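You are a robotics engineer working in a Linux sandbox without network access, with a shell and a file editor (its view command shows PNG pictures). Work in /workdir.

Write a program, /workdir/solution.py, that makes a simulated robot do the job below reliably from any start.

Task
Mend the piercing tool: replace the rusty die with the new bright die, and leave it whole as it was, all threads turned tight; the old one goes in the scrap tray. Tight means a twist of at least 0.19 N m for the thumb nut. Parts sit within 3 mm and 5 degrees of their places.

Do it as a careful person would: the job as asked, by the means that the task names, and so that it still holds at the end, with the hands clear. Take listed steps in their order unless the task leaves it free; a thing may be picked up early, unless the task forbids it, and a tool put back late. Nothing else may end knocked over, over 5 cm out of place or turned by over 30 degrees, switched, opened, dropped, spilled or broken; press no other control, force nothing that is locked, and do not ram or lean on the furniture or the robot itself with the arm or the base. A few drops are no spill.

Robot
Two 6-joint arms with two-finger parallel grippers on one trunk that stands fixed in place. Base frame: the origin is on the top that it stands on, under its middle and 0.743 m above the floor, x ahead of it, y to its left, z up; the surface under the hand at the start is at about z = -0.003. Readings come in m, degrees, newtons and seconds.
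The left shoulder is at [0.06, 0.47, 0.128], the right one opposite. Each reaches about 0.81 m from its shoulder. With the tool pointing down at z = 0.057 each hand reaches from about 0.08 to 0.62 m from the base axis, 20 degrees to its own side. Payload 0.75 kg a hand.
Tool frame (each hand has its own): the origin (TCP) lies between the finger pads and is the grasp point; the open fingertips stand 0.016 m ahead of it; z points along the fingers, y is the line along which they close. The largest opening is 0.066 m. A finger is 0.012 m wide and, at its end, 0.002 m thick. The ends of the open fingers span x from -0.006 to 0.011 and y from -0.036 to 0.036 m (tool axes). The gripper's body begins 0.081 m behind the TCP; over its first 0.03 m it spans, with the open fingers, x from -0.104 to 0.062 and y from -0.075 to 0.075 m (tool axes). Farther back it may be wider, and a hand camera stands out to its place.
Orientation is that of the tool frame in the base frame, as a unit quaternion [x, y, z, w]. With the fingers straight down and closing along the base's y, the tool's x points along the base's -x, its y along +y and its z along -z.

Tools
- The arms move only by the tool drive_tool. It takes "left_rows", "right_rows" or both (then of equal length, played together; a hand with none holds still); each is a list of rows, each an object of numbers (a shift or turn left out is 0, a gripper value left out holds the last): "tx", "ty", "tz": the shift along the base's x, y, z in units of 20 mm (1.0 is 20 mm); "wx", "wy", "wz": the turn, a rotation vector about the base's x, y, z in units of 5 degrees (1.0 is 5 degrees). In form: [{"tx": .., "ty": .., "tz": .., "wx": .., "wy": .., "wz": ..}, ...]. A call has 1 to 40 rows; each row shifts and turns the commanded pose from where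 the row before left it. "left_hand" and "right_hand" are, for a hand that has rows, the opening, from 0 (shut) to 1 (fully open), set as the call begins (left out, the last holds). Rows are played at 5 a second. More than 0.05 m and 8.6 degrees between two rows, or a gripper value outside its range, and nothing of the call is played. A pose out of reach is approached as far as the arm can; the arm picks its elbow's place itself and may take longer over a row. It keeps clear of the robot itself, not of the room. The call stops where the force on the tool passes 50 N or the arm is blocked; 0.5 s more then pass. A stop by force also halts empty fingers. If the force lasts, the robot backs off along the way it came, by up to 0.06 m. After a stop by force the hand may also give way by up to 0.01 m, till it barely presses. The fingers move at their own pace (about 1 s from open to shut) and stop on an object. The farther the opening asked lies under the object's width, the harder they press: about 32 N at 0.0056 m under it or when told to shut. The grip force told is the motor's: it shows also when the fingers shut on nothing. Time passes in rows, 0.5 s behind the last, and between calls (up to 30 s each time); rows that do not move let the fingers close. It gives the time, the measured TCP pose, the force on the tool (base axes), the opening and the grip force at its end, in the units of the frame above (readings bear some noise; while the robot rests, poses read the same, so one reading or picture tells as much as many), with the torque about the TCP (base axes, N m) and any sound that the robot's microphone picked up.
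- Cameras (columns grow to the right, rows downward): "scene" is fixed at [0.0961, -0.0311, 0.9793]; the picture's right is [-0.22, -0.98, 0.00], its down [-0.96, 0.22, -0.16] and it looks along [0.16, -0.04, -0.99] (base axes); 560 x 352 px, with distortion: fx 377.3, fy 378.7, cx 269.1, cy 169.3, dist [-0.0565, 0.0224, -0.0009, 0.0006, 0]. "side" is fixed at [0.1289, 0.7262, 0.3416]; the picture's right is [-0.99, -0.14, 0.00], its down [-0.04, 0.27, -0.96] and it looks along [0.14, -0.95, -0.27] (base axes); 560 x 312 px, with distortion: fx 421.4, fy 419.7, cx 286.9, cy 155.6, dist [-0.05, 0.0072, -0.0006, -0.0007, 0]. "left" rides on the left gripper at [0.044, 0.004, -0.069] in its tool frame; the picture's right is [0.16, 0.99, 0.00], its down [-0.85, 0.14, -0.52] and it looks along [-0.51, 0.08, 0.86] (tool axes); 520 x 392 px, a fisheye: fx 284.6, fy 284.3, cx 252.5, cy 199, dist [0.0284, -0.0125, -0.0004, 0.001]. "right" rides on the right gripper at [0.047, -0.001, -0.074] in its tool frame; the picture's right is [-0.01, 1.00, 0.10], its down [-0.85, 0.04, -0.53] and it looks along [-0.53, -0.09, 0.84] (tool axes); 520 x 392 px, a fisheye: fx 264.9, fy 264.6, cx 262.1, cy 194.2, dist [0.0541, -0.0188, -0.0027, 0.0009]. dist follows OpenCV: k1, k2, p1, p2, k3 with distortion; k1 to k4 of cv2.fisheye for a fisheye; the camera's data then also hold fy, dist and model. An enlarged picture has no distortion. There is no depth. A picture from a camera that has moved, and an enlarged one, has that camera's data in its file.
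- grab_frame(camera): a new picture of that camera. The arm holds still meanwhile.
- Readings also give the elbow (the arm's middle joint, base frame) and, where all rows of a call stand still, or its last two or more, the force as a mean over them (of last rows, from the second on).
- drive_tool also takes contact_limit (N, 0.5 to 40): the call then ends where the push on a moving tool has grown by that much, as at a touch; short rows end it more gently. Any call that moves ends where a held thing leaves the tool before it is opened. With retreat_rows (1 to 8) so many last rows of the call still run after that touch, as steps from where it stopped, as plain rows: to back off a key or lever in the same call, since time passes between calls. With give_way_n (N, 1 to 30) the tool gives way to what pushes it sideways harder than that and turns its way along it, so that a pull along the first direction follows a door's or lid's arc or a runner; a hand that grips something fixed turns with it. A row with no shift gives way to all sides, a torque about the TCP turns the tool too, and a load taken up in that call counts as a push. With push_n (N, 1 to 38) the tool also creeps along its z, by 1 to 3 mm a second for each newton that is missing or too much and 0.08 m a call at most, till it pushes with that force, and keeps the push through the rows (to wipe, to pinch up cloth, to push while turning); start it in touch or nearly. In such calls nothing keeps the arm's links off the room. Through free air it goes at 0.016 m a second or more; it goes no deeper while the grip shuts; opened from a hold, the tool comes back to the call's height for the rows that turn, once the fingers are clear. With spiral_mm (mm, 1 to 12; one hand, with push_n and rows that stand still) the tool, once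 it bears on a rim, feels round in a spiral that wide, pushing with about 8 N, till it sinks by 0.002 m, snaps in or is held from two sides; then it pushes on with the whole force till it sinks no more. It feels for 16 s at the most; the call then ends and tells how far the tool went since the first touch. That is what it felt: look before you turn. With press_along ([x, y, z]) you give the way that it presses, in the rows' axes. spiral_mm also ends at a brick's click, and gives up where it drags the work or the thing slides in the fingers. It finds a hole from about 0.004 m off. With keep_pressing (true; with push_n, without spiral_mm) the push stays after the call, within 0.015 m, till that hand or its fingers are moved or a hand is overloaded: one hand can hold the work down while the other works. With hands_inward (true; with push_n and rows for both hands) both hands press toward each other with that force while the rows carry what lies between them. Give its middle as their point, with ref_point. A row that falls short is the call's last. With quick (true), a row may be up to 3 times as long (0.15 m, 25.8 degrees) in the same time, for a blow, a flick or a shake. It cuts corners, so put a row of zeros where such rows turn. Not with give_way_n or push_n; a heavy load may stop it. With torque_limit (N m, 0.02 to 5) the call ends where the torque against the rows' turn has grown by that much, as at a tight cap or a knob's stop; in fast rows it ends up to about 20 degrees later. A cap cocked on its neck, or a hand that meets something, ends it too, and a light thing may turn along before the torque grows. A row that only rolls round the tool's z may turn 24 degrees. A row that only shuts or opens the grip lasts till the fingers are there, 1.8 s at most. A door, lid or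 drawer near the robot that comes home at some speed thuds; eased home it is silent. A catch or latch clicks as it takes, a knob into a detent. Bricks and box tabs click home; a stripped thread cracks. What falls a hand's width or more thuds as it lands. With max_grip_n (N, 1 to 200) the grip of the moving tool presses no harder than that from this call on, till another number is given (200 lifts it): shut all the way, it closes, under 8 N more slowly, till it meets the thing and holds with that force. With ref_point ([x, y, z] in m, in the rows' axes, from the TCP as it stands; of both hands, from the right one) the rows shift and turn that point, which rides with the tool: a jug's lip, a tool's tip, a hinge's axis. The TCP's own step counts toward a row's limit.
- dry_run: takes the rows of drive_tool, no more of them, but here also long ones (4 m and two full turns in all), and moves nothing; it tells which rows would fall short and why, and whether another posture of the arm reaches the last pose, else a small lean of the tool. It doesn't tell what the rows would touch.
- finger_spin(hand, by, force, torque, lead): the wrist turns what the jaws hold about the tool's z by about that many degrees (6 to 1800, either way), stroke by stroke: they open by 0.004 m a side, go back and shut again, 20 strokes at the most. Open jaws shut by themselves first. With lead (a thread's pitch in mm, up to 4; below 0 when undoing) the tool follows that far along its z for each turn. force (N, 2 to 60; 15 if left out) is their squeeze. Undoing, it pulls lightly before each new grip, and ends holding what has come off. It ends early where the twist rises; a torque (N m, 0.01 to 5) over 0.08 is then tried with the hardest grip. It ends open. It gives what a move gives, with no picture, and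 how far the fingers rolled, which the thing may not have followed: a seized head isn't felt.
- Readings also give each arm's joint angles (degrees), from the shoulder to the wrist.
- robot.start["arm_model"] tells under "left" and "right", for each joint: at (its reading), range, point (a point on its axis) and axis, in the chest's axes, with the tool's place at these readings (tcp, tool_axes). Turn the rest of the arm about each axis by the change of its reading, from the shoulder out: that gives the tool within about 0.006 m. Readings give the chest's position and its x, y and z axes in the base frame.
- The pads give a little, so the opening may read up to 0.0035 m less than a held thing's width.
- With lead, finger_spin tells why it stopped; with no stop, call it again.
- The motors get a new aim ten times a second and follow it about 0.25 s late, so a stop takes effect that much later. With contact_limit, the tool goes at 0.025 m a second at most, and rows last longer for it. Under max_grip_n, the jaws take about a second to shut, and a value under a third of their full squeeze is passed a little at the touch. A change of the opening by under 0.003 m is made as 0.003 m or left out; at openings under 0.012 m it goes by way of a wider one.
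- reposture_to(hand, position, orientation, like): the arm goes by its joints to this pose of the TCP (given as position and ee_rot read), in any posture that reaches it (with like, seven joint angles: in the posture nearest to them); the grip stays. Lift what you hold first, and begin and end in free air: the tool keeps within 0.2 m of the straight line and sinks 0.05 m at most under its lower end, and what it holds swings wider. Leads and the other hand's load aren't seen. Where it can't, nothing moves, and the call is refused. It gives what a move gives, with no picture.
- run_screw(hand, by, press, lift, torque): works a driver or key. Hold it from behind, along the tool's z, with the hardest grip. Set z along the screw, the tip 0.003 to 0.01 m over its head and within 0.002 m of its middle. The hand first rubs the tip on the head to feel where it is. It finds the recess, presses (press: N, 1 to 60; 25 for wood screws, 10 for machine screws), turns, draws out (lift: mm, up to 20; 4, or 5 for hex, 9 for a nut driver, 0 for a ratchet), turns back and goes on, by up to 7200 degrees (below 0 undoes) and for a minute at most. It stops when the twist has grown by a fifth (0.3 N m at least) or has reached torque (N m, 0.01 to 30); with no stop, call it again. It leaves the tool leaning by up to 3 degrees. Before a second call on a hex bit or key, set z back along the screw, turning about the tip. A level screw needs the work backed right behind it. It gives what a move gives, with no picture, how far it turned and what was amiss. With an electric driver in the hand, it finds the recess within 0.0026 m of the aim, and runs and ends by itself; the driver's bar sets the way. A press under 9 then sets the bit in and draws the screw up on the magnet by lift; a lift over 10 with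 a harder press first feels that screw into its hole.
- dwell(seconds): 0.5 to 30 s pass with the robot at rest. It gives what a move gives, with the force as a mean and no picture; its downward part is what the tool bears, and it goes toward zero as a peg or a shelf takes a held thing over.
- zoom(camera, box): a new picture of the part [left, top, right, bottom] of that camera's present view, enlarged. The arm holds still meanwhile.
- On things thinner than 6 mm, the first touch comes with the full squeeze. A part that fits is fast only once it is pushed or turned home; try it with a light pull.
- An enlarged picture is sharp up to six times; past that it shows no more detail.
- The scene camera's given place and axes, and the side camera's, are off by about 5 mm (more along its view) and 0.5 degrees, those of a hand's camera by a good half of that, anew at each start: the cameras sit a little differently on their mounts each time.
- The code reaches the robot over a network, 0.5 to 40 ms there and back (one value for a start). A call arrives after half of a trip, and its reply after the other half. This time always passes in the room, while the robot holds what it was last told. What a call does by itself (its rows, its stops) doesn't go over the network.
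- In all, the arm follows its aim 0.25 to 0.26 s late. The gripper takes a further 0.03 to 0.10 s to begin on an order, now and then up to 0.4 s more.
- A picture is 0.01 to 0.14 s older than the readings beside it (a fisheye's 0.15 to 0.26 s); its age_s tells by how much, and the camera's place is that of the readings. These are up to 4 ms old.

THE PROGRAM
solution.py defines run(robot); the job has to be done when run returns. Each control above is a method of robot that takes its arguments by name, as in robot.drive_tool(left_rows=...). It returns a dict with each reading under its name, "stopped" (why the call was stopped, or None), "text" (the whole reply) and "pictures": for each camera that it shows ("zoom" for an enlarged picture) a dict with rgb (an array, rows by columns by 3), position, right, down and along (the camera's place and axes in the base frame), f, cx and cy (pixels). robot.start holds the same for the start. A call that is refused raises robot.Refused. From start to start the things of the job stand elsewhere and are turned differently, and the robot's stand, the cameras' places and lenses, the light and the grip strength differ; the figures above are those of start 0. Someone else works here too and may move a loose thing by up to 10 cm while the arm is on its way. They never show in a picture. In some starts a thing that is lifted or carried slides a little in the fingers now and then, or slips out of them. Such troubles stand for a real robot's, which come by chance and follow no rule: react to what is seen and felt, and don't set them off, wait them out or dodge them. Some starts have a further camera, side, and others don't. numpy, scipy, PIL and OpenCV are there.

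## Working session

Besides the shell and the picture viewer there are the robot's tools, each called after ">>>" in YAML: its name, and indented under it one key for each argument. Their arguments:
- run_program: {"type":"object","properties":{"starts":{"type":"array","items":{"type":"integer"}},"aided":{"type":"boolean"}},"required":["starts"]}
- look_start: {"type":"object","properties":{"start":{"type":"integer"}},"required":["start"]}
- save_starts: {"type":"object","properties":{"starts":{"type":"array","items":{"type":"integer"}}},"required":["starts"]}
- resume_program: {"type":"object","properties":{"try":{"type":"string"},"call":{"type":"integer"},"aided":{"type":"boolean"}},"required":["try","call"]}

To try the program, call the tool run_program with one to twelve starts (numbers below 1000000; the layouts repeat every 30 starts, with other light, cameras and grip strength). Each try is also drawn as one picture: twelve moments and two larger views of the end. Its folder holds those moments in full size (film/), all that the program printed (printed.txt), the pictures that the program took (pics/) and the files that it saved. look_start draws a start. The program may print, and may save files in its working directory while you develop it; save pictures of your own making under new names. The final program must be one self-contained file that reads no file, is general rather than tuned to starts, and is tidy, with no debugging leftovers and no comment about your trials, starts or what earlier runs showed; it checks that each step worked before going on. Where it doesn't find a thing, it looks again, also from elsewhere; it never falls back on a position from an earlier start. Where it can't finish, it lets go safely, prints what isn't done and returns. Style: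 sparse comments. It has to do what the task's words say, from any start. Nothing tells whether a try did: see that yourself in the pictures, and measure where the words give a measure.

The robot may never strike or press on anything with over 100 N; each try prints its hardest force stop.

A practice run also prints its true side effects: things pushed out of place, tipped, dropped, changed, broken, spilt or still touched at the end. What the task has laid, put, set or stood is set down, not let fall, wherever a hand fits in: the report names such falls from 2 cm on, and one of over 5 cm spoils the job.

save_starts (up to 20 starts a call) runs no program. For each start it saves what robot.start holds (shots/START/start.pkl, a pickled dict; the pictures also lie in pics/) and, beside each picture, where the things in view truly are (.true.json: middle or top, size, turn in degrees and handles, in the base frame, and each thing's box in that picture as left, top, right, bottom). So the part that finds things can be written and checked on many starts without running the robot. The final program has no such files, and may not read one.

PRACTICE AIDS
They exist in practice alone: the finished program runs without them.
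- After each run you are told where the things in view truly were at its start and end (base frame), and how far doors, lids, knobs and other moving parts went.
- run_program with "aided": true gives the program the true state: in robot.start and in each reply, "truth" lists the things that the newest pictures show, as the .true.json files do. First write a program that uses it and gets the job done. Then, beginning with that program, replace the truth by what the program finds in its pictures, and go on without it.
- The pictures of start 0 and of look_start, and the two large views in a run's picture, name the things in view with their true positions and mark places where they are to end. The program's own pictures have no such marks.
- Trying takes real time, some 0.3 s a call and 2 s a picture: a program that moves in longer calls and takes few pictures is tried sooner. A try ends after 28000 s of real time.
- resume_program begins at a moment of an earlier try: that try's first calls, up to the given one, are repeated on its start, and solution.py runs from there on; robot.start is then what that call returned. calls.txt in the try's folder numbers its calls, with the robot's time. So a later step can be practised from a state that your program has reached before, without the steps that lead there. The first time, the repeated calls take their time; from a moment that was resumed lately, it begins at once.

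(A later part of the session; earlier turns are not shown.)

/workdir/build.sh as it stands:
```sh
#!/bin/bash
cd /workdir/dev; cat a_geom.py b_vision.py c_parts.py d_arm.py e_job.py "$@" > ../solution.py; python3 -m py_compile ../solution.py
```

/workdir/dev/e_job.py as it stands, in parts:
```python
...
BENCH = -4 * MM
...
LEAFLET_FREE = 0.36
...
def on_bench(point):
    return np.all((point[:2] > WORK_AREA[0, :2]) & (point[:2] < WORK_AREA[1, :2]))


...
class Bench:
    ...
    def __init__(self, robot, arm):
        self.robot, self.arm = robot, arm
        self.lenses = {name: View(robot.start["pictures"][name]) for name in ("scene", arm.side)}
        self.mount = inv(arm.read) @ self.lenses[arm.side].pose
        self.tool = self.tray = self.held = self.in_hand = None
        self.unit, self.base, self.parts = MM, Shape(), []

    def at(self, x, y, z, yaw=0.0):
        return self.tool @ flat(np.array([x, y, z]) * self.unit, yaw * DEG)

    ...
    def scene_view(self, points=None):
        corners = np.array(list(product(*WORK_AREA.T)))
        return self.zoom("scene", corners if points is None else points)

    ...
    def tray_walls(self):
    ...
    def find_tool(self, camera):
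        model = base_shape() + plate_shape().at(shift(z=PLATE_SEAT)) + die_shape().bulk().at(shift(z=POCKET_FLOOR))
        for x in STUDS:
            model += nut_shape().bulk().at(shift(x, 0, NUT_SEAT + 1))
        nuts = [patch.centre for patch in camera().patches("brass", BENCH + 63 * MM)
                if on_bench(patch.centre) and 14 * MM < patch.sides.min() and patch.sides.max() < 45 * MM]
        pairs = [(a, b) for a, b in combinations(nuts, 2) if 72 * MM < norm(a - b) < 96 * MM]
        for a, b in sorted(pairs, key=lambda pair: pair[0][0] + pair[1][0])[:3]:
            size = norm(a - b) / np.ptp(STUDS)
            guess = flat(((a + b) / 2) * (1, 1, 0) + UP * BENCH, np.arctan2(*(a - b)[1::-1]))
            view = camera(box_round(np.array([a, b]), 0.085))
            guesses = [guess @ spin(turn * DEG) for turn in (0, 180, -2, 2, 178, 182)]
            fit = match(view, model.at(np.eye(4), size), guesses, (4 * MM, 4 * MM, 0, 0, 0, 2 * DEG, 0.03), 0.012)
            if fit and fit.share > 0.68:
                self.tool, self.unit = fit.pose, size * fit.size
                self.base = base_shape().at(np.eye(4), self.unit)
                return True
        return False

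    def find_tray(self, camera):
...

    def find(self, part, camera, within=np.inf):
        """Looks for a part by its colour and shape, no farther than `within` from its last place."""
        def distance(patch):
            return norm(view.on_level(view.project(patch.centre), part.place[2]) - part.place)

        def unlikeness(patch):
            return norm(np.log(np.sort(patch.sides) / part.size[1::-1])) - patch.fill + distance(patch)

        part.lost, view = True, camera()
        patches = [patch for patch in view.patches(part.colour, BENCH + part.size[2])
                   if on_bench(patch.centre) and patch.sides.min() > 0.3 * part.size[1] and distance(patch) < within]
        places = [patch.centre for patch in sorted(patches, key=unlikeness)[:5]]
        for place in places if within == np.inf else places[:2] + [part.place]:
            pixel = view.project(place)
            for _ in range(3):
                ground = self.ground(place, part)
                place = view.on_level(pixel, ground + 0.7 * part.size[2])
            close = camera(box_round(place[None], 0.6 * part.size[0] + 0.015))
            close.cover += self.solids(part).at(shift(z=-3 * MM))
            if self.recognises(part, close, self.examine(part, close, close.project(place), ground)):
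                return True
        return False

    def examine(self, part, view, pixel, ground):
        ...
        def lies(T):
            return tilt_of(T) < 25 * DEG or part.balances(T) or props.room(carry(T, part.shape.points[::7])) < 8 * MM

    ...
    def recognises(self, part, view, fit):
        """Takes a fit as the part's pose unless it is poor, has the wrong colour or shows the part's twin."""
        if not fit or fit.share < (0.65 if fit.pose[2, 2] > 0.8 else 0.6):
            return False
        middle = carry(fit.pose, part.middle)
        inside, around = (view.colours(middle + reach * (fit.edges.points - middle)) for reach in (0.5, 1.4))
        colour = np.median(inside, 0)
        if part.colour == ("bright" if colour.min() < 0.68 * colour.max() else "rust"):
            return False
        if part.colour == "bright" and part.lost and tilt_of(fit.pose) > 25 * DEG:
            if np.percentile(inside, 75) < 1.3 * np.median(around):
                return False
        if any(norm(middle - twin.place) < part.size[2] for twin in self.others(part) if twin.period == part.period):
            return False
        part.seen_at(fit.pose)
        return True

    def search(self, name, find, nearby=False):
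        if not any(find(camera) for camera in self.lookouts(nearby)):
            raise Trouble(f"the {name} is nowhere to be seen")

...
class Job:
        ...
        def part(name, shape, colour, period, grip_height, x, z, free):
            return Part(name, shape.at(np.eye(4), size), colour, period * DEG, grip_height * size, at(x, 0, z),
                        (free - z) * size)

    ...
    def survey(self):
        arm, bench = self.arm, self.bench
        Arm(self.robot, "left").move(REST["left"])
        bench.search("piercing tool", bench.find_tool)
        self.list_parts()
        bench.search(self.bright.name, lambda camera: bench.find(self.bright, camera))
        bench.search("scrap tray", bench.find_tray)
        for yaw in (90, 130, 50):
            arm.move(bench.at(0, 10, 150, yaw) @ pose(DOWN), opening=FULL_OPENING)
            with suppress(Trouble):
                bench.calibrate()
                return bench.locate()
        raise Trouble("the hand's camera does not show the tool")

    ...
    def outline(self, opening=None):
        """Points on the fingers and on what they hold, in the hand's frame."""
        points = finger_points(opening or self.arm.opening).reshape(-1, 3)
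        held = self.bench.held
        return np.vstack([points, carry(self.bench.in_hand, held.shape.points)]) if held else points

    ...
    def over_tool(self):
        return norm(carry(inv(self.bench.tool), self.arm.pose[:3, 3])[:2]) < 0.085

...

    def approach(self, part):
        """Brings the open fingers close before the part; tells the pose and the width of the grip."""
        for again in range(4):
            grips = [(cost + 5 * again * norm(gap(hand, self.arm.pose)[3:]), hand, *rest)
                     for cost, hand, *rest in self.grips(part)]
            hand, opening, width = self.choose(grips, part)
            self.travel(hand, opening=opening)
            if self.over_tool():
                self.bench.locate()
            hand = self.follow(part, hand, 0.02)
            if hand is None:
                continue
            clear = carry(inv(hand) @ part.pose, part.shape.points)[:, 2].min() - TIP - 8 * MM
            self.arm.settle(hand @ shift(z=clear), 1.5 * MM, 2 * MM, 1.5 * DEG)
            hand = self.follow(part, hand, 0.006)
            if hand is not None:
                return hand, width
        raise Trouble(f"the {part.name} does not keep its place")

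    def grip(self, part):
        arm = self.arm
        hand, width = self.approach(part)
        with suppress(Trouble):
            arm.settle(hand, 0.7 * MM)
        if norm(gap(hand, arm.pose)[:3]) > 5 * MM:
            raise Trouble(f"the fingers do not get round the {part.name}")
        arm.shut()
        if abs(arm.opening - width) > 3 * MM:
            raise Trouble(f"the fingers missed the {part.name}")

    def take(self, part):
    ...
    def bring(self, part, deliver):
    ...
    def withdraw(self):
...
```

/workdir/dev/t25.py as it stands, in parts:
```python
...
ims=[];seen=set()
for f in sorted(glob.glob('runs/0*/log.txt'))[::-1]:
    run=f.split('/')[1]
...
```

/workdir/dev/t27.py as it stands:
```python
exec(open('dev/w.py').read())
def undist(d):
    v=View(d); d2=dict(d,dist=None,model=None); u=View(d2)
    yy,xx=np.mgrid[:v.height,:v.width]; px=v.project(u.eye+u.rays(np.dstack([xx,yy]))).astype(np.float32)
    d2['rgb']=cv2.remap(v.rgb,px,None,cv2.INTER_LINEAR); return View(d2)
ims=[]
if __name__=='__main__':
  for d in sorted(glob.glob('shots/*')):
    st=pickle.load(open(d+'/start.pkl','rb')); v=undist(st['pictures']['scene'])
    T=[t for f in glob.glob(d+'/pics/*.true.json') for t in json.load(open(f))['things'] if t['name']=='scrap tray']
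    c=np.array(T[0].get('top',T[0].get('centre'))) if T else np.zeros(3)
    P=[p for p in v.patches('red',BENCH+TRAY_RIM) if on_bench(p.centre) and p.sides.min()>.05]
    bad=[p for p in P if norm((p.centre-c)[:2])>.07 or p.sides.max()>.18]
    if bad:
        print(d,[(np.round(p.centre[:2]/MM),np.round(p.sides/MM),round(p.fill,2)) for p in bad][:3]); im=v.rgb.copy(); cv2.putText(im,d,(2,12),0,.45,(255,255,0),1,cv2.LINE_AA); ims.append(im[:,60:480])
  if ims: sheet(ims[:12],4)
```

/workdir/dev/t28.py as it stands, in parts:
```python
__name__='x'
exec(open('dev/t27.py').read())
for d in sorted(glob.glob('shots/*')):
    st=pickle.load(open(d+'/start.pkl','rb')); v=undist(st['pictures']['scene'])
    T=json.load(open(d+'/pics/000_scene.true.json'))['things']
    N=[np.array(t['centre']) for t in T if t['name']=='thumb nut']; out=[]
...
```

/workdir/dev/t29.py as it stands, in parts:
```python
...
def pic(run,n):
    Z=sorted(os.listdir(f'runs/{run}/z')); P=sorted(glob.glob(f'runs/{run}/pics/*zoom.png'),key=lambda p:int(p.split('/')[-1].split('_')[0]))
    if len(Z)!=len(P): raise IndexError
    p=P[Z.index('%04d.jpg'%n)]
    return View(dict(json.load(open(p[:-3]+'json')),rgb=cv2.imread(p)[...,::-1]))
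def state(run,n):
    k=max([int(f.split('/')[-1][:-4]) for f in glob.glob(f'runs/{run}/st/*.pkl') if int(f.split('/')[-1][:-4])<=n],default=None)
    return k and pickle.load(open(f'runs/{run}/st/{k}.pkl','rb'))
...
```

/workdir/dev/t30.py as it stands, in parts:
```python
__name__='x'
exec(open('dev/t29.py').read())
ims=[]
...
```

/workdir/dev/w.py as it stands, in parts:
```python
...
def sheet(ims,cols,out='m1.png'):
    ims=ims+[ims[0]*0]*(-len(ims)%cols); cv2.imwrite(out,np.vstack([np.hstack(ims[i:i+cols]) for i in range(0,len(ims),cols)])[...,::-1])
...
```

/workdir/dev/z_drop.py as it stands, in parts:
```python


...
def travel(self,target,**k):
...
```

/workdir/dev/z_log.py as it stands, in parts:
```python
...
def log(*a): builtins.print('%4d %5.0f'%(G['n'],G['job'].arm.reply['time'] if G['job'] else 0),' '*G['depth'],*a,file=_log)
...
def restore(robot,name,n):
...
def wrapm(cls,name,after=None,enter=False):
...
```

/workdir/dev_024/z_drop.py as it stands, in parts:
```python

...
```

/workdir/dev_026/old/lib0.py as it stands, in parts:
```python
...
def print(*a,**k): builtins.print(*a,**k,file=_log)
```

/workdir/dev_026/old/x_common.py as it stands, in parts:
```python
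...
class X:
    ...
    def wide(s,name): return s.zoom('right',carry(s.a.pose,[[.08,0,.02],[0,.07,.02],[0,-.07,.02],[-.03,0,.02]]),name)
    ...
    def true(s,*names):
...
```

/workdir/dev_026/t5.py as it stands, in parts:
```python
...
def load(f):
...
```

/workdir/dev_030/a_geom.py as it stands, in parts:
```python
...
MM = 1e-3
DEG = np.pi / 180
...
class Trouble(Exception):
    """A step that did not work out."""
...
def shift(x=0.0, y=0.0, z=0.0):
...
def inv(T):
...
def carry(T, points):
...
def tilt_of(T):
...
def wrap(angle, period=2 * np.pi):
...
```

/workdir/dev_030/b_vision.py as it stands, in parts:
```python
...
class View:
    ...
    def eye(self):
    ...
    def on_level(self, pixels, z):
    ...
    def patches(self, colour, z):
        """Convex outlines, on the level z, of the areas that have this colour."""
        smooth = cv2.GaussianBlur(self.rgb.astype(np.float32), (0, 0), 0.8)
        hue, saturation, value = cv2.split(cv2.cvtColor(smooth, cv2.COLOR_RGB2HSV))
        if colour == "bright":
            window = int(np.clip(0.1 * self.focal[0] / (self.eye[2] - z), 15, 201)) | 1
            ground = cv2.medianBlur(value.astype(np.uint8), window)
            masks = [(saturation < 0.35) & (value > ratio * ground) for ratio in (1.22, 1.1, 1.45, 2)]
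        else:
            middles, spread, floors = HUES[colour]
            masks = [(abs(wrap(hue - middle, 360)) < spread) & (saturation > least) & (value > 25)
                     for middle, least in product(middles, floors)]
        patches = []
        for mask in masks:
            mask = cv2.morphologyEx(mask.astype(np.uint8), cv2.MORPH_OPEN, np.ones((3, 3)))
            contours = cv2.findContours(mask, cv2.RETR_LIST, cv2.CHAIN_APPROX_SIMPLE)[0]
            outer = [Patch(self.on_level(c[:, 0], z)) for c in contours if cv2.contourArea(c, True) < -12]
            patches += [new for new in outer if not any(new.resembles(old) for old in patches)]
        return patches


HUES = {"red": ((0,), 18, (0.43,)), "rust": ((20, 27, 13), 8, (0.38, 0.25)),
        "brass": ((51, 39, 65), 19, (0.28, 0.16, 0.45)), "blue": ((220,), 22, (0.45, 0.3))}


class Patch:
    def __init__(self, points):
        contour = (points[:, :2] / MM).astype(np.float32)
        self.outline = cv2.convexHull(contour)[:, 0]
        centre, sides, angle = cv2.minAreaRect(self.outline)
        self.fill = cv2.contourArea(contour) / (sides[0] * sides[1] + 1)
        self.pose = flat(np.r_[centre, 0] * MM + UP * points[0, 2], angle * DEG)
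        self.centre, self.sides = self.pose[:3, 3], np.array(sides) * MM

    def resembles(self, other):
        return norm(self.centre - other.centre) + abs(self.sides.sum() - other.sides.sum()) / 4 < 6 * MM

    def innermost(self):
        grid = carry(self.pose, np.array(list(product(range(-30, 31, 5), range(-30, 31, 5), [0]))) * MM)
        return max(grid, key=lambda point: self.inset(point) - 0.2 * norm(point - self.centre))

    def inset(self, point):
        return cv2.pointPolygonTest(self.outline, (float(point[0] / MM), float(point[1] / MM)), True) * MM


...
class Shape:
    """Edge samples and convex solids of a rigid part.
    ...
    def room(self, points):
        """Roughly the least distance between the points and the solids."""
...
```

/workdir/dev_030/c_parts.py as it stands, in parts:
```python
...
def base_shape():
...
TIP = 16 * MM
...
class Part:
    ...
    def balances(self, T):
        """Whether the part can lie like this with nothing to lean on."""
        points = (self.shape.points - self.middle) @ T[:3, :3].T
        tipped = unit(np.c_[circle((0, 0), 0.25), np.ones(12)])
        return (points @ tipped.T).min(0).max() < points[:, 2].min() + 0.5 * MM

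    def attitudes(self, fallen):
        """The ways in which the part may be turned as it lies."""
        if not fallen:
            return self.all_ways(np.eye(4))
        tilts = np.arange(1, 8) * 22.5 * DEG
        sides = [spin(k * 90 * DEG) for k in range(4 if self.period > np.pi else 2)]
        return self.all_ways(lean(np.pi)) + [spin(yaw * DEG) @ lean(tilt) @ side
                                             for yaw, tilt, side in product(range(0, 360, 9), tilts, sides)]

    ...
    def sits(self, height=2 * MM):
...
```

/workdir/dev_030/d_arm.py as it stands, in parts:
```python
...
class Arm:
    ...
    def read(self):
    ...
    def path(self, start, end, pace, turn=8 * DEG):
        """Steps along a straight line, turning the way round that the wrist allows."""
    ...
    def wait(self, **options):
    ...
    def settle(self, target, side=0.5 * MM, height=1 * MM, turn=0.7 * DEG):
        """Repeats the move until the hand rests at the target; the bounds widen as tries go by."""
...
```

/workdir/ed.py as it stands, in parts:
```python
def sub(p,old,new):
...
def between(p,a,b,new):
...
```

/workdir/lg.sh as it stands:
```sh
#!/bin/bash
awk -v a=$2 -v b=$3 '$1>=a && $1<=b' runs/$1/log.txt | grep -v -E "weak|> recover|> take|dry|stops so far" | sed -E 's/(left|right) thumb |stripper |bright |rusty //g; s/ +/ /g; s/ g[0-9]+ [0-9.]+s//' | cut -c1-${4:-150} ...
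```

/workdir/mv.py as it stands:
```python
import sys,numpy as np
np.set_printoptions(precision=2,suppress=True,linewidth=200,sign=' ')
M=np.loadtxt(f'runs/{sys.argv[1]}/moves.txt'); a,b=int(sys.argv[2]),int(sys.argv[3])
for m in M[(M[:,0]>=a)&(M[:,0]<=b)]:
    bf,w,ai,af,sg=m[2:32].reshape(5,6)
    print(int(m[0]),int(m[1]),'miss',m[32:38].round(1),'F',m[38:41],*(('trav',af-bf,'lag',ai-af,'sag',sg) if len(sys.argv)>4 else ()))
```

```bash
cd /workdir && python3 - <<'E'
from ed import *
sub('e_job.py','''        if abs(arm.opening - width) > 3 * MM:
            raise Trouble(f"the fingers missed the {part.name}")
''','''        if not -3 * MM < arm.opening - width < (3.5 if part.sits(part.lead_in) else 1.3) * MM:
            raise Trouble(f"the fingers did not close cleanly on the {part.name}")
''')
sub('e_job.py','''            clear = carry(inv(hand) @ part.pose, part.shape.points)[:, 2].min() - TIP - 8 * MM
            self.arm.settle(hand @ shift(z=clear), 1.5 * MM, 2 * MM, 1.5 * DEG)
''','''            touch = hand @ shift(z=carry(inv(hand) @ part.pose, part.shape.points)[:, 2].min() - TIP)
            if self.bench.tray_walls().room(carry(hand, self.outline(opening))) < 4 * MM:
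                self.make_room(touch @ shift(z=-4 * MM), opening)
            self.arm.settle(touch @ shift(z=-8 * MM), 1.5 * MM, 2 * MM, 1.5 * DEG)
''')
sub('e_job.py','''    def approach(self, part):
''','''    def make_room(self, hand, opening):
        """Spreads the fingers close over a part, which eases the tray's wall away from it."""
        self.arm.wait(opening=13 * MM)
        self.arm.settle(hand, 2.5 * MM, 1.5 * MM, 2 * DEG)
        self.arm.wait(opening=opening + 14 * MM)
        self.arm.wait(opening=opening)

    def approach(self, part):
''')
between('b_vision.py','        hue, saturation, value = cv2.split(cv2.cvtColor(smooth','        patches = []','''        if colour == "bright":
            value = smooth.max(2)
            window = int(np.clip(0.1 * self.focal[0] / (self.eye[2] - z), 15, 201)) | 1
            ground = cv2.medianBlur(value.astype(np.uint8), window).astype(float)
            masks = [(smooth.min(2) > 0.65 * value) & (value > ratio * ground) for ratio in (1.22, 1.1, 1.45, 2)]
        else:
            masks = tinted(smooth, colour)
''')
between('b_vision.py','HUES = {','class Patch','''HUES = {"red": ((0,), 18, (0.43,)), "rust": ((20, 27, 13), 8, (0.38, 0.25)),
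        "brass": ((51, 39, 65), 19, (0.28, 0.16, 0.45)), "blue": ((220,), 22, (0.45, 0.3))}


def tinted(rgb, colour):
    """Masks of the pixels that have this colour, for several middle hues and least saturations."""
    hue, saturation, value = cv2.split(cv2.cvtColor(rgb, cv2.COLOR_RGB2HSV))
    middles, spread, floors = HUES[colour]
    return [(abs(wrap(hue - middle, 360)) < spread) & (saturation > least) & (value > 25)
            for middle, least in product(middles, floors)]


''')
sub('e_job.py','''        if part.colour == "bright" and part.lost and tilt_of''','''        if part.colour in HUES and fit.share < 0.85 and np.any(tinted(inside[None], part.colour), 0).mean() < 0.4:
            return False
        if part.colour == "bright" and part.lost and tilt_of''')
E
ls runs/035_start1028/st | tr '\n' ' '
cat > dev/z_res.py <<'E'


def run(robot):
    j=restore(robot,'035_start1028',339); j.bring(j.plate,j.insert); j.withdraw()
E
./build.sh z_log.py z_res.py
```

```text
109.pkl 13.pkl 184.pkl 202.pkl 219.pkl 238.pkl 254.pkl 278.pkl 297.pkl 325.pkl 336.pkl 339.pkl 360.pkl 363.pkl 398.pkl 400.pkl 492.pkl 511.pkl 542.pkl 677.pkl 697.pkl 726.pkl 746.pkl 749.pkl 763.pkl 792.pkl 900.pkl 905.pkl 91.pkl 
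```

>>> resume_program:
  try: "035_start1028"
  call: 339

```text
start 1028: the program ran to its end; ended at 575 s after 160 calls; force stops 1, the hardest at 68 N; side effects: none; picture: runs/037_start1028/film.png
truly, at the start (base frame, m): bright die middle [0.134, -0.076, 0.003], turned 42.0 degrees; stripper plate middle [0.289, -0.121, 0.036], turned -86.0 degrees; thumb nut middle [0.286, -0.081, 0.05], turned 111.0 degrees; thumb nut middle [0.292, -0.162, 0.05], turned -86.0 degrees; rusty die middle [0.289, -0.121, 0.021], turned -86.0 degrees; scrap tray top [0.223, 0.127, -0.002], turned -83.0 degrees; scrap tray middle [0.223, 0.127, 0.008], turned -83.0 degrees; tool leaflet middle [0.592, -0.071, 0.125], turned -85.0 degrees
truly, at the end (base frame, m): bright die middle [0.289, -0.121, 0.021], turned -86.0 degrees; stripper plate middle [0.289, -0.121, 0.036], turned -85.0 degrees; thumb nut middle [0.336, -0.084, 0.025], turned 103.0 degrees; thumb nut middle [0.341, -0.117, 0.025], turned -89.0 degrees; rusty die middle [0.206, 0.129, 0.007], turned -104.0 degrees; scrap tray top [0.207, 0.14, -0.002], turned -79.0 degrees; scrap tray middle [0.207, 0.14, 0.008], turned -79.0 degrees; die bench bin middle [0.61, 0.437, 0.025], turned -110.0 degrees
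```

```bash
cd /workdir && ./lg.sh 037_start1028 339 440 170; python3 mv.py 037_start1028 360 420 | cut -c1-120 | head -50
```

```text
 340 373 choose plate [-69.7 -20.3 40.1] yaw 90.2 tilt 179.7 open 42
 344 376 locate 0.98/168 h1.00 [ 1.79 1.35 -1.49 -2.06 -3.24 0.8 ]
 345 376 sight plate False 0.71/96 h1.00 [-69.6 -20.2 22.2] yaw -89.8 tilt 0.3
 347 376 find plate False 0.40/28 h1.00 [-69.6 -20.2 22.2] yaw -89.8 tilt 0.3
 347 376 !! TROUBLE in take plate : the plate is not where it was | hand [-70.7 -21. 89.1] yaw 90.5 tilt 179.7 w 0.0432
 356 385 find plate True 1.00/252 h1.00 [-161.7 -23.9 -0.6] yaw -82.6 tilt 0.9
 357 385 choose plate [-161.5 -23.8 17.2] yaw 97.4 tilt 179.1 open 42
 360 392 sight plate True 1.00/222 h1.00 [-160.6 -21.4 -0.1] yaw -82.5 tilt 0.6
 361 396 settle 1 [ 1.13 0.34 1. 0.62 -0.26 -0.05]
 363 396 sight plate True 1.00/208 h1.00 [-160.9 -20.7 0. ] yaw -83.1 tilt 0.3
 381 411 settle 18 [ 0.07 0.2 2.08 0.22 0.05 -0.03]
 383 417 shut 2 0.033 31.0
 383 417 !! TROUBLE in take plate : the fingers did not close cleanly on the plate | hand [-163. -22.1 19.8] yaw 96.7 tilt 179.4 w 0.033
 390 427 find plate True 0.99/276 h1.00 [-152.6 -18.4 -16.7] yaw -85.1 tilt 7.5
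 391 427 choose plate [-153.7 -20.4 1. ] yaw -85.1 tilt 172.5 open 42
 394 450 sight plate True 1.00/199 h1.00 [-151.1 -23.3 -2.8] yaw -84.4 tilt 2.2
 395 450 choose plate [-151.6 -22.9 15. ] yaw -84.4 tilt 177.8 open 42
 398 454 sight plate True 1.00/208 h1.00 [-153.7 -23. -0.4] yaw -84.6 tilt 1.1
 400 458 settle 1 [-0.49 -1.45 -0.51 -0.05 0.06 -0.09]
 404 463 settle 2 [ 0.24 0.42 -1.71 0.06 0.07 -0.09]
 406 463 sight plate True 0.99/208 h0.94 [-154.2 -21.9 0.1] yaw -85.2 tilt 0.8
 408 466 settle 2 [ 0.28 -0.3 0.24 -0.11 0.15 0.07]
 410 468 shut 2 0.0298 31.1
 415 472 lift 7.6 of 10.0 [-0.1 0.1 -5.7]
 415 472 > insert plate
 417 473 sight plate True 0.99/188 h0.97 [-151.5 -23.2 7.5] yaw -85.7 tilt 1.7 in hand [-0.28 -0.08 18.44] [-0.26 0.05]
 420 484 settle 1 [ 0.45 -0.38 1.88 0.43 -0.09 -0.25]
 422 484 locate 0.86/150 h1.00 [ 1.54 0.58 -1.13 -2.48 -3.18 1.14]
 425 487 settle 3 [-0. 0.35 0.14 -0.09 0.06 0.23]
 427 488 sight plate True 0.96/189 h0.78 [-0.4 0.1 58.4] yaw 0.3 tilt 0.1 in hand [-0.14 -0.07 18.24] [-0.4 0.02]
 428 488 locate 0.84/149 h1.00 [ 1.24 0.41 -1.07 -2.41 -3.17 1.28]
 436 494 settle 8 [ 0.09 0.07 -0.2 -0.1 -0.05 -0.07]

361 1 miss [ 1.1  0.3  1.   0.6 -0.3 -0. ] F [-0.7  1.5  1.7]
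364 1 miss [ 1.6 -0.7  2.4  0.1 -0.2 -0. ] F [-0.2 -2.7  9. ]
365 1 miss [ 1.5  0.8  2.4  0.  -0.1 -0.2] F [-2.1 -7.5  4.1]
366 1 miss [ 1.5  1.3  2.3  0.1 -0.2 -0.1] F [ 3.3  3.4  5.2]
367 1 miss [ 1.5  1.3  2.3  0.2 -0.2 -0.1] F [ 2.8  3.5  6.2]
368 1 miss [ 1.6  1.   2.1  0.8 -0.4  0.1] F [ 4.2  5.6  7.7]
369 1 miss [ 1.3  0.8  2.1  0.7 -0.2  0.1] F [-0.2 -1.9  5.8]
370 1 miss [ 1.2  0.9  2.2  0.4 -0.3 -0. ] F [ 0.  -4.5  7.5]
371 1 miss [ 1.2  1.   2.2  0.1 -0.2 -0. ] F [  3.3   2.5  10.1]
372 1 miss [ 1.2  0.9  2.2  0.5 -0.  -0.1] F [  4.3   4.6  11.7]
373 1 miss [ 1.1  0.8  2.2  0.3 -0.1 -0.1] F [ 1.7 -1.4 13.5]
374 1 miss [ 1.1  1.   2.2  0.1  0.  -0.2] F [  3.7   4.1  14.4]
375 1 miss [ 0.9 -0.2  2.2  0.4 -0.3 -0.3] F [  5.    9.   11.9]
376 1 miss [ 0.6 -0.   2.1  0.2 -0.2 -0.1] F [ 1.  -2.8 15.1]
377 1 miss [ 0.6 -0.   2.1  0.2 -0.1 -0. ] F [ 1.  -3.4 15.9]
378 1 miss [ 0.4  0.1  2.1  0.2 -0.1  0.1] F [ 1.5 -2.5 17.7]
379 1 miss [ 0.2  0.3  2.2 -0.1  0.1  0.1] F [-0.8 -4.3 18.1]
380 1 miss [ 0.2  0.3  2.3 -0.   0.1  0.1] F [  3.    4.3  16.3]
381 1 miss [ 0.1  0.2  2.1  0.2  0.  -0. ] F [ 1.9 -3.5 18.2]
386 1 miss [ -7.8  -7.  -37.6  -4.4   1.9   0.3] F [ 0.   0.8 -2. ]
387 1 miss [ 0.7  1.3 -4.6 -0.   0.1 -0.1] F [-2.4 -6.5 -1.6]
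388 1 miss [ 1.7 -0.4  1.6 -0.1  1.2  0.3] F [-0.2 -0.1 -2.3]
392 1 miss [-2.5  2.  -0.6 -0.4 -1.1  0.1] F [-2.1 -6.9 -1.7]
396 1 miss [-0.1  1.5 -0.2  0.   0.1 -0.2] F [ 0.3 -0.1  1.2]
400 1 miss [-0.5 -1.4 -0.5 -0.   0.1 -0.1] F [ 0.1  0.8  1.4]
403 1 miss [ 0.6  0.7  2.6 -0.2 -0.1  0. ] F [-0.4 -2.  -1.2]
404 1 miss [ 0.2  0.4 -1.7  0.1  0.1 -0.1] F [ 2.2  7.2 -0.5]
407 1 miss [-0.2 -0.3  1.6  0.2 -0.   0.1] F [-0.2  0.   1.2]
408 1 miss [ 0.3 -0.3  0.2 -0.1  0.2  0.1] F [-1.2 -2.8  1.8]
411 0 miss [-0.2 -0.8 -2.8 -0.2 -0.  -0.1] F [ 0.1  0.5 -4.6]
412 0 miss [-1.5 -2.2 -9.  -0.7  0.4 -0.1] F [ 0.8  1.5 -5.5]
413 0 miss [ -1.7  -3.3 -11.2  -1.    0.4  -0. ] F [-0.2  0.8 -6.5]
414 0 miss [ -1.   -3.3 -11.9  -0.9   0.3  -0. ] F [ 0.6  1.4 -6.7]
415 0 miss [ -1.3  -2.7 -11.4  -1.2   0.5  -0.3] F [-0.1  0.1 -5.7]
418 1 miss [  0.3  -1.3 -12.4  -0.9   0.3  -0. ] F [ 0.4  1.7 -5.6]
419 1 miss [ 0.8  0.3  1.   0.9 -0.2 -0.1] F [ 3.   5.  -4.6]
420 1 miss [ 0.4 -0.4  1.9  0.4 -0.1 -0.2] F [ 0.1  0.6 -1.7]
```

```bash
cd /workdir && python3 - <<'E'
from ed import *
sub('e_job.py','''            if self.bench.tray_walls().room(carry(hand, self.outline(opening))) < 4 * MM:''','''            if not self.over_tool() and self.bench.tray_walls().room(carry(hand, self.outline(opening))) < 14 * MM:''')
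E
awk '$1>=378 && $1<=425' runs/035_start1022/log.txt | sed -E 's/ +/ /g' | cut -c1-150; ls runs/035_start1022/z | awk -F. '$1>=380 && $1<=420' | tr '\n' ' '; python3 mont.py m1.png 5 0.55 $(ls runs/035_start1022/z/* | awk -F/ '$4+0>=380 && $4+0<=416')
```

```text
 378 395 sight stripper plate True 0.99/188 h1.00 g3 0.2s [ 70.2 -22.2 29.4] yaw -90.4 tilt 0.5 in hand [ 0.73 -0.14 18.53] [-0.21 0.44]
 379 395 !! TEXT stopped in row 4 (right hand): the held thing left the tool; the commanded pose is now the measured one ['stopped in row 4 (right han
 379 397 !! TROUBLE in insert stripper plate : a move ended early (stopped in row 4 (right hand): the held thing left the tool; the commanded pose is 
 379 397 > recover 
 382 399 > take stripper plate
 388 404 weak 0.07/276 h0.11 g29 0.3s
 388 404 weak 0.58/242 h1.00 g381 1.7s
 388 404 weak 0.74/233 h1.00 g1 0.0s
 388 404 weak 0.74/233 h1.00 g1 0.0s
 388 404 weak 0.74/233 h1.00 g1 0.0s
 388 404 weak 0.74/233 h1.00 g1 0.0s
 388 404 find stripper plate False 0.74/233 h1.00 g1 0.0s [ 69.9 -21.8 75.5] yaw -90.5 tilt 0.8
 391 409 weak 0.23/261 h0.11 g29 0.3s
 391 409 weak 1.00/228 h1.00 g381 1.5s
 392 409 weak 0.21/276 h0.39 g29 0.3s
 392 409 weak 0.55/211 h1.00 g381 1.6s
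 392 409 weak 0.57/212 h1.00 g1 0.0s
 392 409 weak 0.56/212 h1.00 g1 0.0s
 392 409 weak 0.57/212 h1.00 g1 0.0s
 392 409 weak 0.57/212 h1.00 g1 0.0s
 393 409 weak 0.37/259 h0.39 g29 0.3s
 393 409 weak 0.62/209 h1.00 g381 1.7s
 393 409 weak 0.63/205 h1.00 g1 0.0s
 393 409 weak 0.63/205 h1.00 g1 0.0s
 393 409 weak 0.63/205 h1.00 g1 0.0s
 393 409 weak 0.63/205 h1.00 g1 0.0s
 394 409 weak 0.31/249 h0.28 g29 0.2s
 394 409 weak 0.74/197 h1.00 g381 1.6s
 394 409 weak 0.75/198 h1.00 g1 0.0s
 394 409 weak 0.75/198 h1.00 g1 0.0s
 394 409 weak 0.75/198 h1.00 g1 0.0s
 394 409 weak 0.75/198 h1.00 g1 0.0s
 394 409 find stripper plate True 0.75/198 h1.00 g1 0.0s [217.3 192.4 11.9] yaw -20.0 tilt 67.6
 398 420 weak 0.72/209 h1.00 g3 0.1s
 398 420 sight stripper plate True 1.00/131 h1.00 g116 0.6s [222.8 200.3 5.4] yaw -107.7 tilt 67.8
 399 420 choose stripper plate [226.3 210.1 18.5] yaw -107.7 tilt 148.0 open 54
 402 428 weak 0.03/253 h0.11 g3 0.1s
 402 428 weak 0.03/259 h0.11 g116 0.6s
 402 428 sight stripper plate False 0.03/253 h0.11 g116 0.6s [222.8 200.3 5.4] yaw -107.7 tilt 67.8
 404 428 weak 0.05/222 h0.11 g29 0.3s
 404 428 weak 0.08/221 h1.00 g381 2.0s
 404 428 weak 0.06/222 h0.11 g1 0.0s
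 404 428 weak 0.06/222 h0.11 g1 0.0s
 404 428 weak 0.06/222 h0.11 g1 0.0s
 404 428 weak 0.06/222 h0.11 g1 0.0s
 404 428 find stripper plate False 0.06/222 h0.11 g1 0.0s [222.8 200.3 5.4] yaw -107.7 tilt 67.8
 404 428 !! TROUBLE in take stripper plate : the stripper plate is not where it was | hand [235.4 238.8 97.3] yaw -108.2 tilt 148.4 w 0.054
 404 428 > recover 
 407 433 > take stripper plate
 411 440 weak 0.23/273 h0.11 g29 0.3s
 411 440 weak 1.00/234 h1.00 g381 2.3s
 412 440 weak 0.26/276 h0.17 g29 0.3s
 412 440 weak 0.70/210 h1.00 g381 1.9s
 412 440 weak 0.69/211 h1.00 g1 0.0s
 412 440 weak 0.69/211 h1.00 g1 0.0s
 412 440 weak 0.69/211 h1.00 g1 0.0s
 412 440 weak 0.69/211 h1.00 g1 0.0s
 412 440 find stripper plate True 0.69/211 h1.00 g1 0.0s [242.2 275.8 14.7] yaw 179.1 tilt 64.9
 416 447 weak 0.54/144 h1.00 g3 0.1s
 416 447 weak 0.58/139 h1.00 g116 0.6s
 416 447 sight stripper plate False 0.58/139 h1.00 g116 0.6s [242.2 275.8 14.7] yaw 179.1 tilt 64.9
 421 450 weak 0.49/109 h1.00 g29 0.3s
 421 450 weak 0.12/172 h0.45 g381 1.6s
 421 450 weak 0.50/105 h1.00 g1 0.0s
 421 450 weak 0.50/105 h1.00 g1 0.0s
 421 450 weak 0.50/105 h1.00 g1 0.0s
 421 450 weak 0.50/105 h1.00 g1 0.0s
 421 450 find stripper plate False 0.50/105 h1.00 g1 0.0s [222.8 200.3 5.4] yaw -107.7 tilt 67.8
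 425 455 find stripper plate False 0.50/105 h1.00 g1 0.0s [222.8 200.3 5.4] yaw -107.7 tilt 67.8
0387.jpg 0388.jpg 0390.jpg 0391.jpg 0392.jpg 0393.jpg 0394.jpg 0398.jpg 0402.jpg 0403.jpg 0404.jpg 0410.jpg 0411.jpg 0412.jpg 0416.jpg 0420.jpg 
```

View /workdir/m1.png

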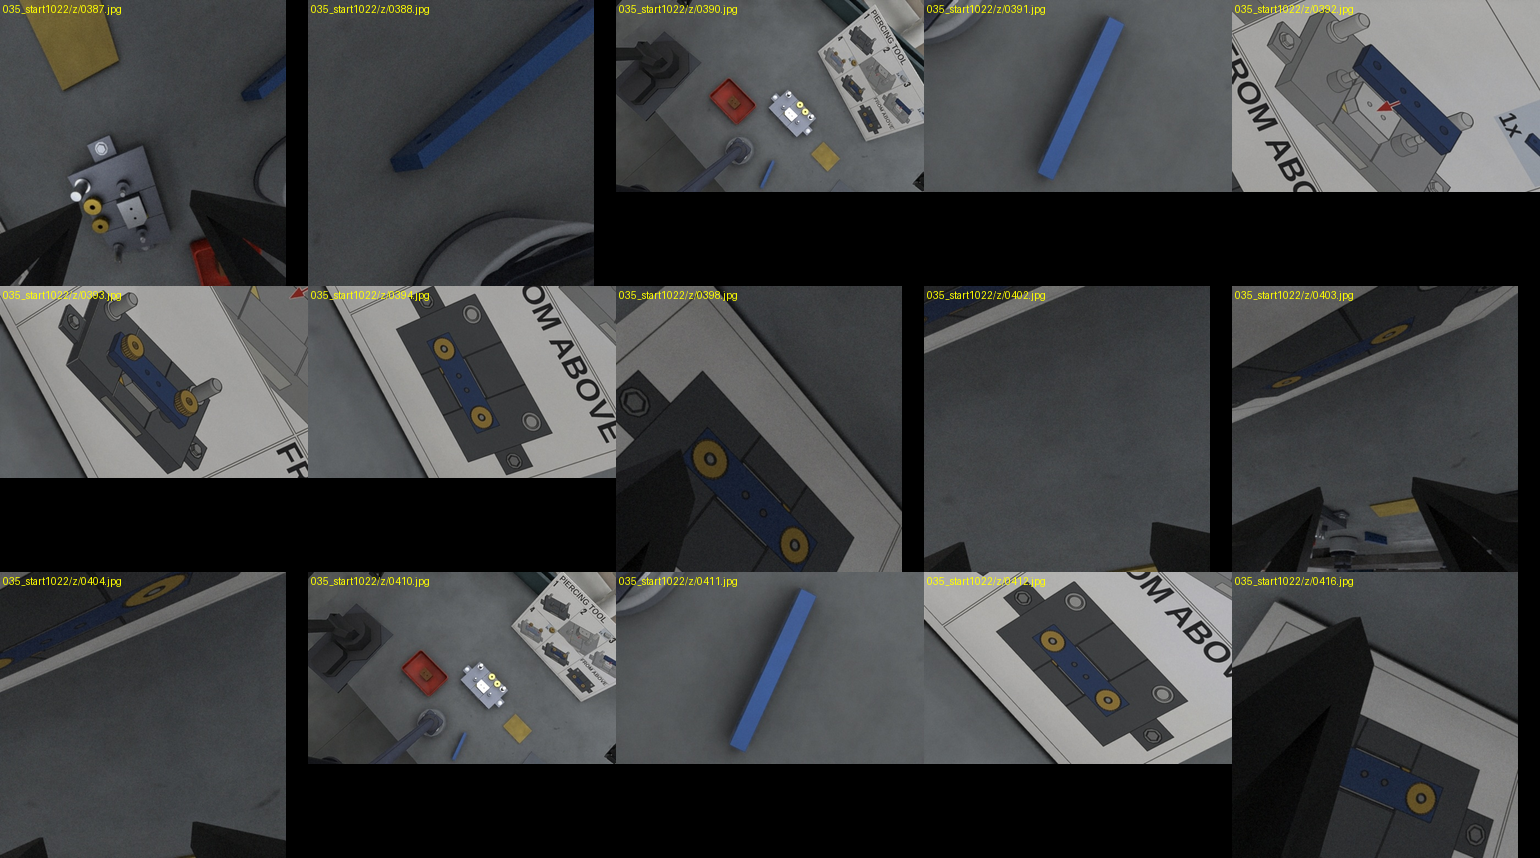

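```bash
cd /workdir && grep -n "over_tool() and" dev/e_job.py && python3 - <<'E'
from ed import *
between('c_parts.py','        points = (self.shape.points - self.middle) @ T','    def attitudes','''        on_side = T[2, 2] > -0.4 if self.round else abs(T[2, :2]).max() > np.cos(18 * DEG)
        return on_side or tilt_of(T) < 25 * DEG

''')
sub('e_job.py','return tilt_of(T) < 25 * DEG or part.balances(T) or props','return part.balances(T) or props')
sub('e_job.py','''        nuts = [patch.centre for patch in camera().patches("brass", BENCH + 63 * MM)
''','''        wide = camera()
        nuts = [patch.centre for patch in wide.patches("brass", BENCH + 63 * MM)
''')
sub('e_job.py','''                self.base = base_shape().at(np.eye(4), self.unit)
''','''                self.base = base_shape().at(np.eye(4), self.unit)
                self.drawings = [patch.centre for patch in wide.patches("blue", BENCH) if patch.sides.max() > 0.025
                                 and patch.centre[0] > max(LEAFLET_FREE, self.tool[0, 3] + 0.11)]
''')
sub('e_job.py','self.unit, self.base, self.parts = MM, Shape(), []','self.unit, self.base, self.parts, self.drawings = MM, Shape(), [], []')
sub('e_job.py','''    def find(self, part, camera, within''','''    def on_leaflet(self, point):
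        return any(point[0] - x > 0.4 * abs(point[1] - y) - 0.035 for x, y, _ in self.drawings)

    def find(self, part, camera, within''')
E
cat > dev/t32.py <<'E'
__name__='x'
exec(open('dev/t27.py').read())
M=[]
for d in sorted(glob.glob('shots/*')):
    st=pickle.load(open(d+'/start.pkl','rb')); v=undist(st['pictures']['scene'])
    T={t['name']:np.array(t['centre']) for t in json.load(open(d+'/pics/000_scene.true.json'))['things'] if 'centre' in t}
    D=[p.centre for p in v.patches('blue',BENCH) if p.sides.max()>.025 and p.centre[0]>max(LEAFLET_FREE,T['stripper plate'][0]+.11)]
    f=lambda P: np.max([P[...,0]-x-.4*abs(P[...,1]-y)+.035 for x,y,_ in D+[(9,0,0)]],0)
    yy,xx=np.mgrid[:v.height,:v.width]; m=f(v.on_level(np.dstack([xx,yy]),BENCH))>0
    im=v.rgb.copy(); im[m,0]=np.minimum(im[m,0],195)+60; cv2.putText(im,d[6:],(62,16),0,.6,(255,255,0),1,cv2.LINE_AA)
    M.append((float(f(T['bright die'])),d,cv2.resize(im[:,60:480],None,fx=.6,fy=.6,interpolation=cv2.INTER_AREA)))
M.sort(key=lambda m:-m[0]); print([(round(m[0],3),m[1][6:]) for m in M[:10]])
sheet([m[2] for m in M[:12]+M[14::10]][:24],6)
E
python3 dev/t32.py
```

```text
424:            if not self.over_tool() and self.bench.tray_walls().room(carry(hand, self.outline(opening))) < 14 * MM:
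[(-0.097, '1038'), (-0.102, '1035'), (-0.11, '1098'), (-0.136, '0'), (-0.147, '1095'), (-0.148, '15'), (-0.149, '1065'), (-0.158, '1020'), (-0.159, '1070'), (-0.159, '1080')]
```

View /workdir/m1.png

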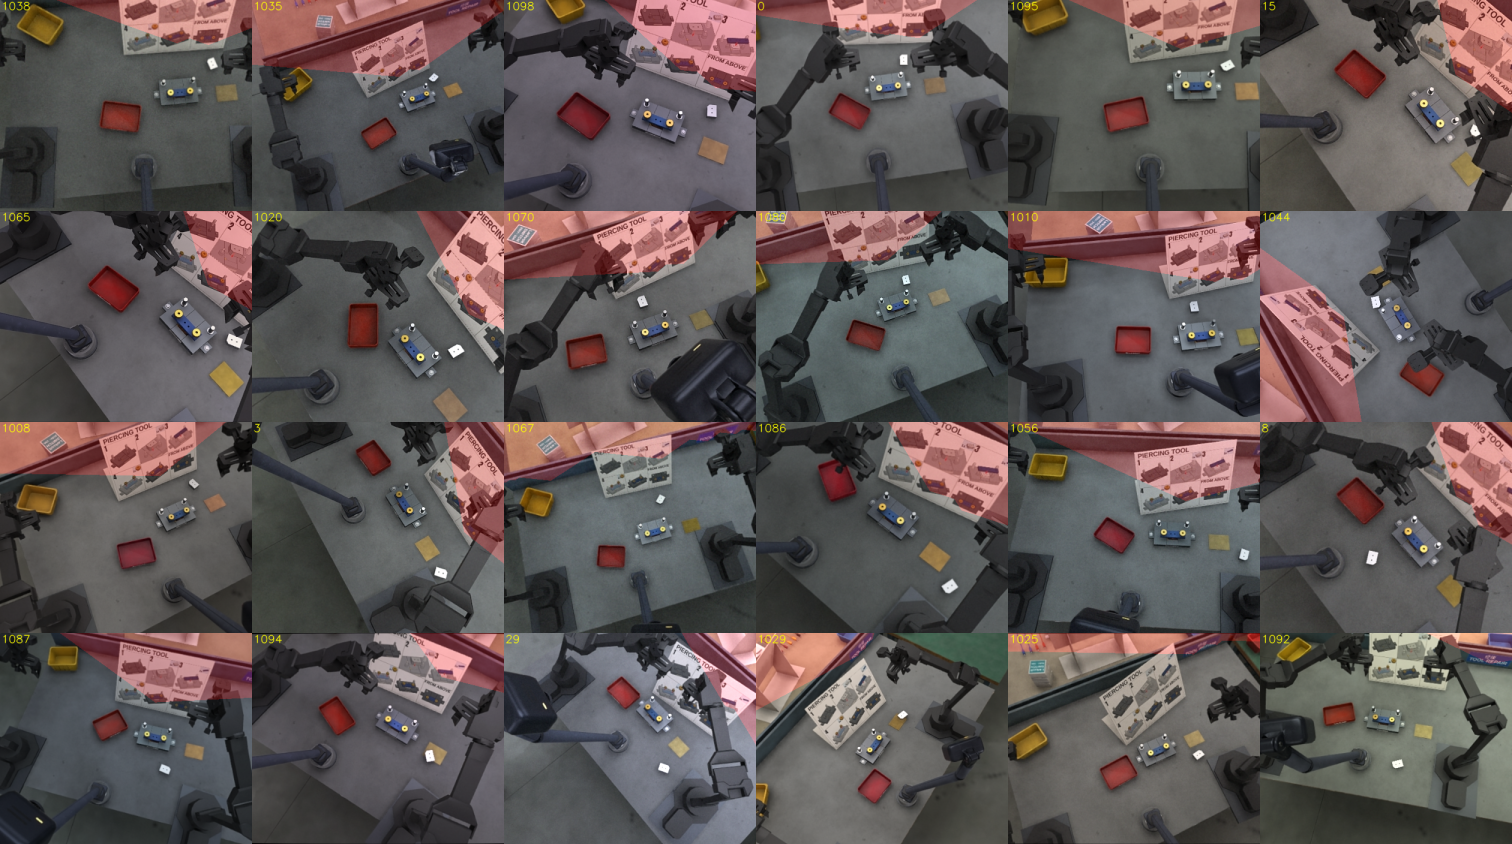

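```bash
cd /workdir && python3 - <<'E'
from ed import *
sub('e_job.py','''        wide = camera()
        nuts = [patch.centre for patch in wide.patches("brass", BENCH + 63 * MM)
''','''        nuts = [patch.centre for patch in camera().patches("brass", BENCH + 63 * MM)
''')
sub('e_job.py','''                self.drawings = [patch.centre for patch in wide.patches("blue", BENCH) if patch.sides.max() > 0.025
                                 and patch.centre[0] > max(LEAFLET_FREE, self.tool[0, 3] + 0.11)]
''','')
sub('e_job.py','''    def on_leaflet(self, point):
''','''    def find_drawings(self):
        """Notes where the leaflet shows parts, so that these are not taken for real ones."""
        front = max(LEAFLET_FREE, self.tool[0, 3] + 0.12)
        view = self.scene_view(np.array(list(product((front, 0.65), (-0.45, 0.1), [BENCH]))))
        self.drawings = [patch.centre for colour in ("blue", "brass") for patch in view.patches(colour, BENCH)
                         if patch.centre[0] > front and patch.sides.min() > 12 * MM and patch.fill > 0.6]

    def on_leaflet(self, point):
''')
sub('e_job.py','''        patches = [patch for patch in view.patches(part.colour, BENCH + part.size[2])
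                   if on_bench(patch.centre) and patch.sides.min() > 0.3 * part.size[1] and distance(patch) < within]
''','''        patches = [patch for patch in view.patches(part.colour, BENCH + part.size[2])
                   if on_bench(patch.centre) and not self.on_leaflet(patch.centre)
                   and patch.sides.min() > 0.3 * part.size[1] and distance(patch) < within]
''')
sub('e_job.py','''        bench.search("scrap tray", bench.find_tray)
        for yaw''','''        bench.search("scrap tray", bench.find_tray)
        bench.find_drawings()
        for yaw''')
sub('z_log.py',"def run(robot):","wrapm(Bench,'find_drawings',lambda s,r,n:(len(s.drawings),[np.round(d[:2]/MM) for d in sorted(s.drawings,key=lambda d:d[0])[:4]],s.on_leaflet(s.parts[-1].place)))\nwrapm(Job,'make_room',lambda s,r,n,*a:())\ndef run(robot):")
E
cat > dev/t32.py <<'E'
__name__='x'
exec(open('dev/t29.py').read())
M=[];seen=set()
for f in sorted(glob.glob('runs/0*/log.txt'))[::-1]:
    run=f.split('/')[1]; s=run.split('start')[1]
    if s in seen or not os.path.exists(f'runs/{run}/z/0003.jpg'): continue
    try: v=pic(run,3); st=state(run,40); tool=st['bench']['tool']; die=st['poses'][-1][:3,3]
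    except Exception: continue
    seen.add(s)
    D=[p.centre for c in ('blue','brass') for p in v.patches(c,BENCH) if p.sides.min()>.012 and p.fill>.6 and p.centre[0]>max(LEAFLET_FREE,tool[0,3]+.12)]
    g=lambda P: np.max([P[...,0]-x-.4*abs(P[...,1]-y)+.035 for x,y,_ in D+[(9,0,0)]],0)
    yy,xx=np.mgrid[:v.height,:v.width]; m=g(v.on_level(np.dstack([xx,yy]),BENCH))>0
    im=v.rgb.copy(); im[m,0]=np.minimum(im[m,0],195)+60; cv2.putText(im,s,(2,16),0,.6,(255,255,0),1,cv2.LINE_AA)
    M.append((float(g(die)),s,cv2.resize(im,(260,170),interpolation=cv2.INTER_AREA),float(g(tool[:3,3]))))
M.sort(key=lambda m:-m[0]); print(len(M),[(round(m[0],3),m[1]) for m in M[:10]])
N=sorted(M[6:],key=lambda m:-m[3]); print([(round(m[3],3),m[1]) for m in N[:6]+N[-6:]])
sheet([m[2] for m in M[:6]+N[:6]+N[-6:]],6)
E
python3 dev/t32.py
```

```text
76 [(-0.096, '108'), (-0.103, '135'), (-0.106, '1005'), (-0.106, '138'), (-0.113, '75'), (-0.118, '200'), (-0.118, '90'), (-0.12, '107'), (-0.126, '180'), (-0.131, '120')]
[(-0.173, '96'), (-0.173, '1096'), (-0.175, '106'), (-0.176, '196'), (-0.179, '155'), (-0.181, '166'), (-0.388, '137'), (-0.435, '198'), (-0.481, '84'), (-0.503, '82'), (-0.557, '94'), (-0.649, '1014')]
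```

View /workdir/m1.png

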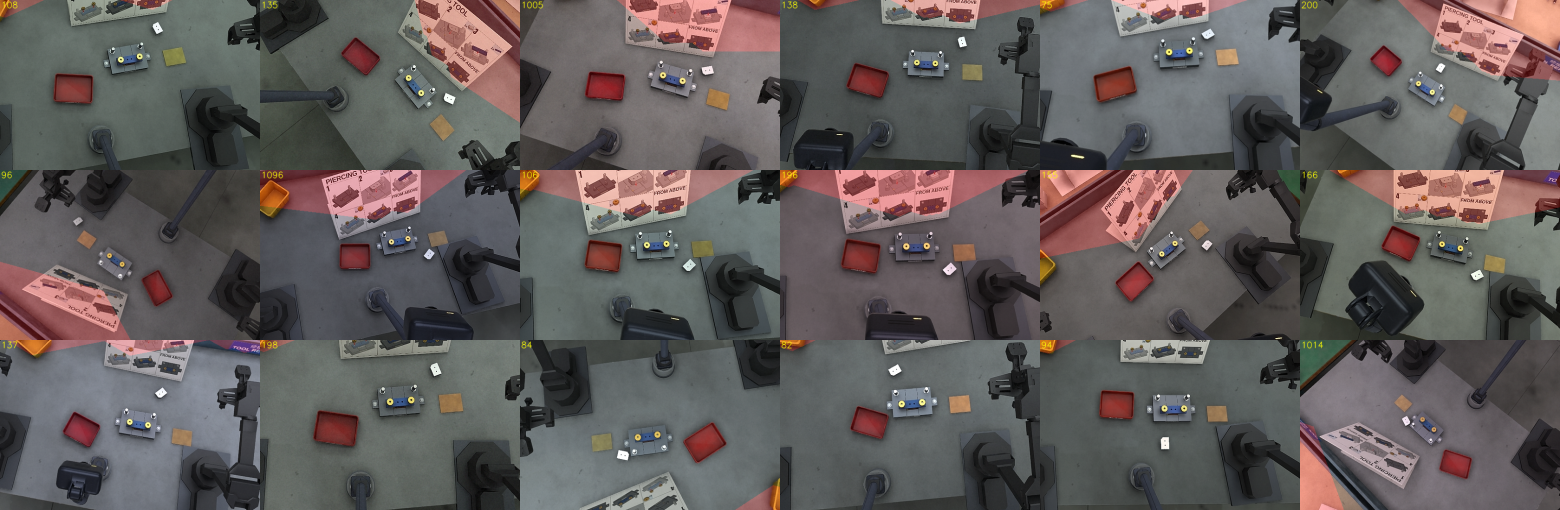

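```bash
cd /workdir && ./build.sh z_log.py z_drop.py && mkdir -p dev_038 && cp dev/[a-e]_*.py dev_038/
```

```text
(no output)
```

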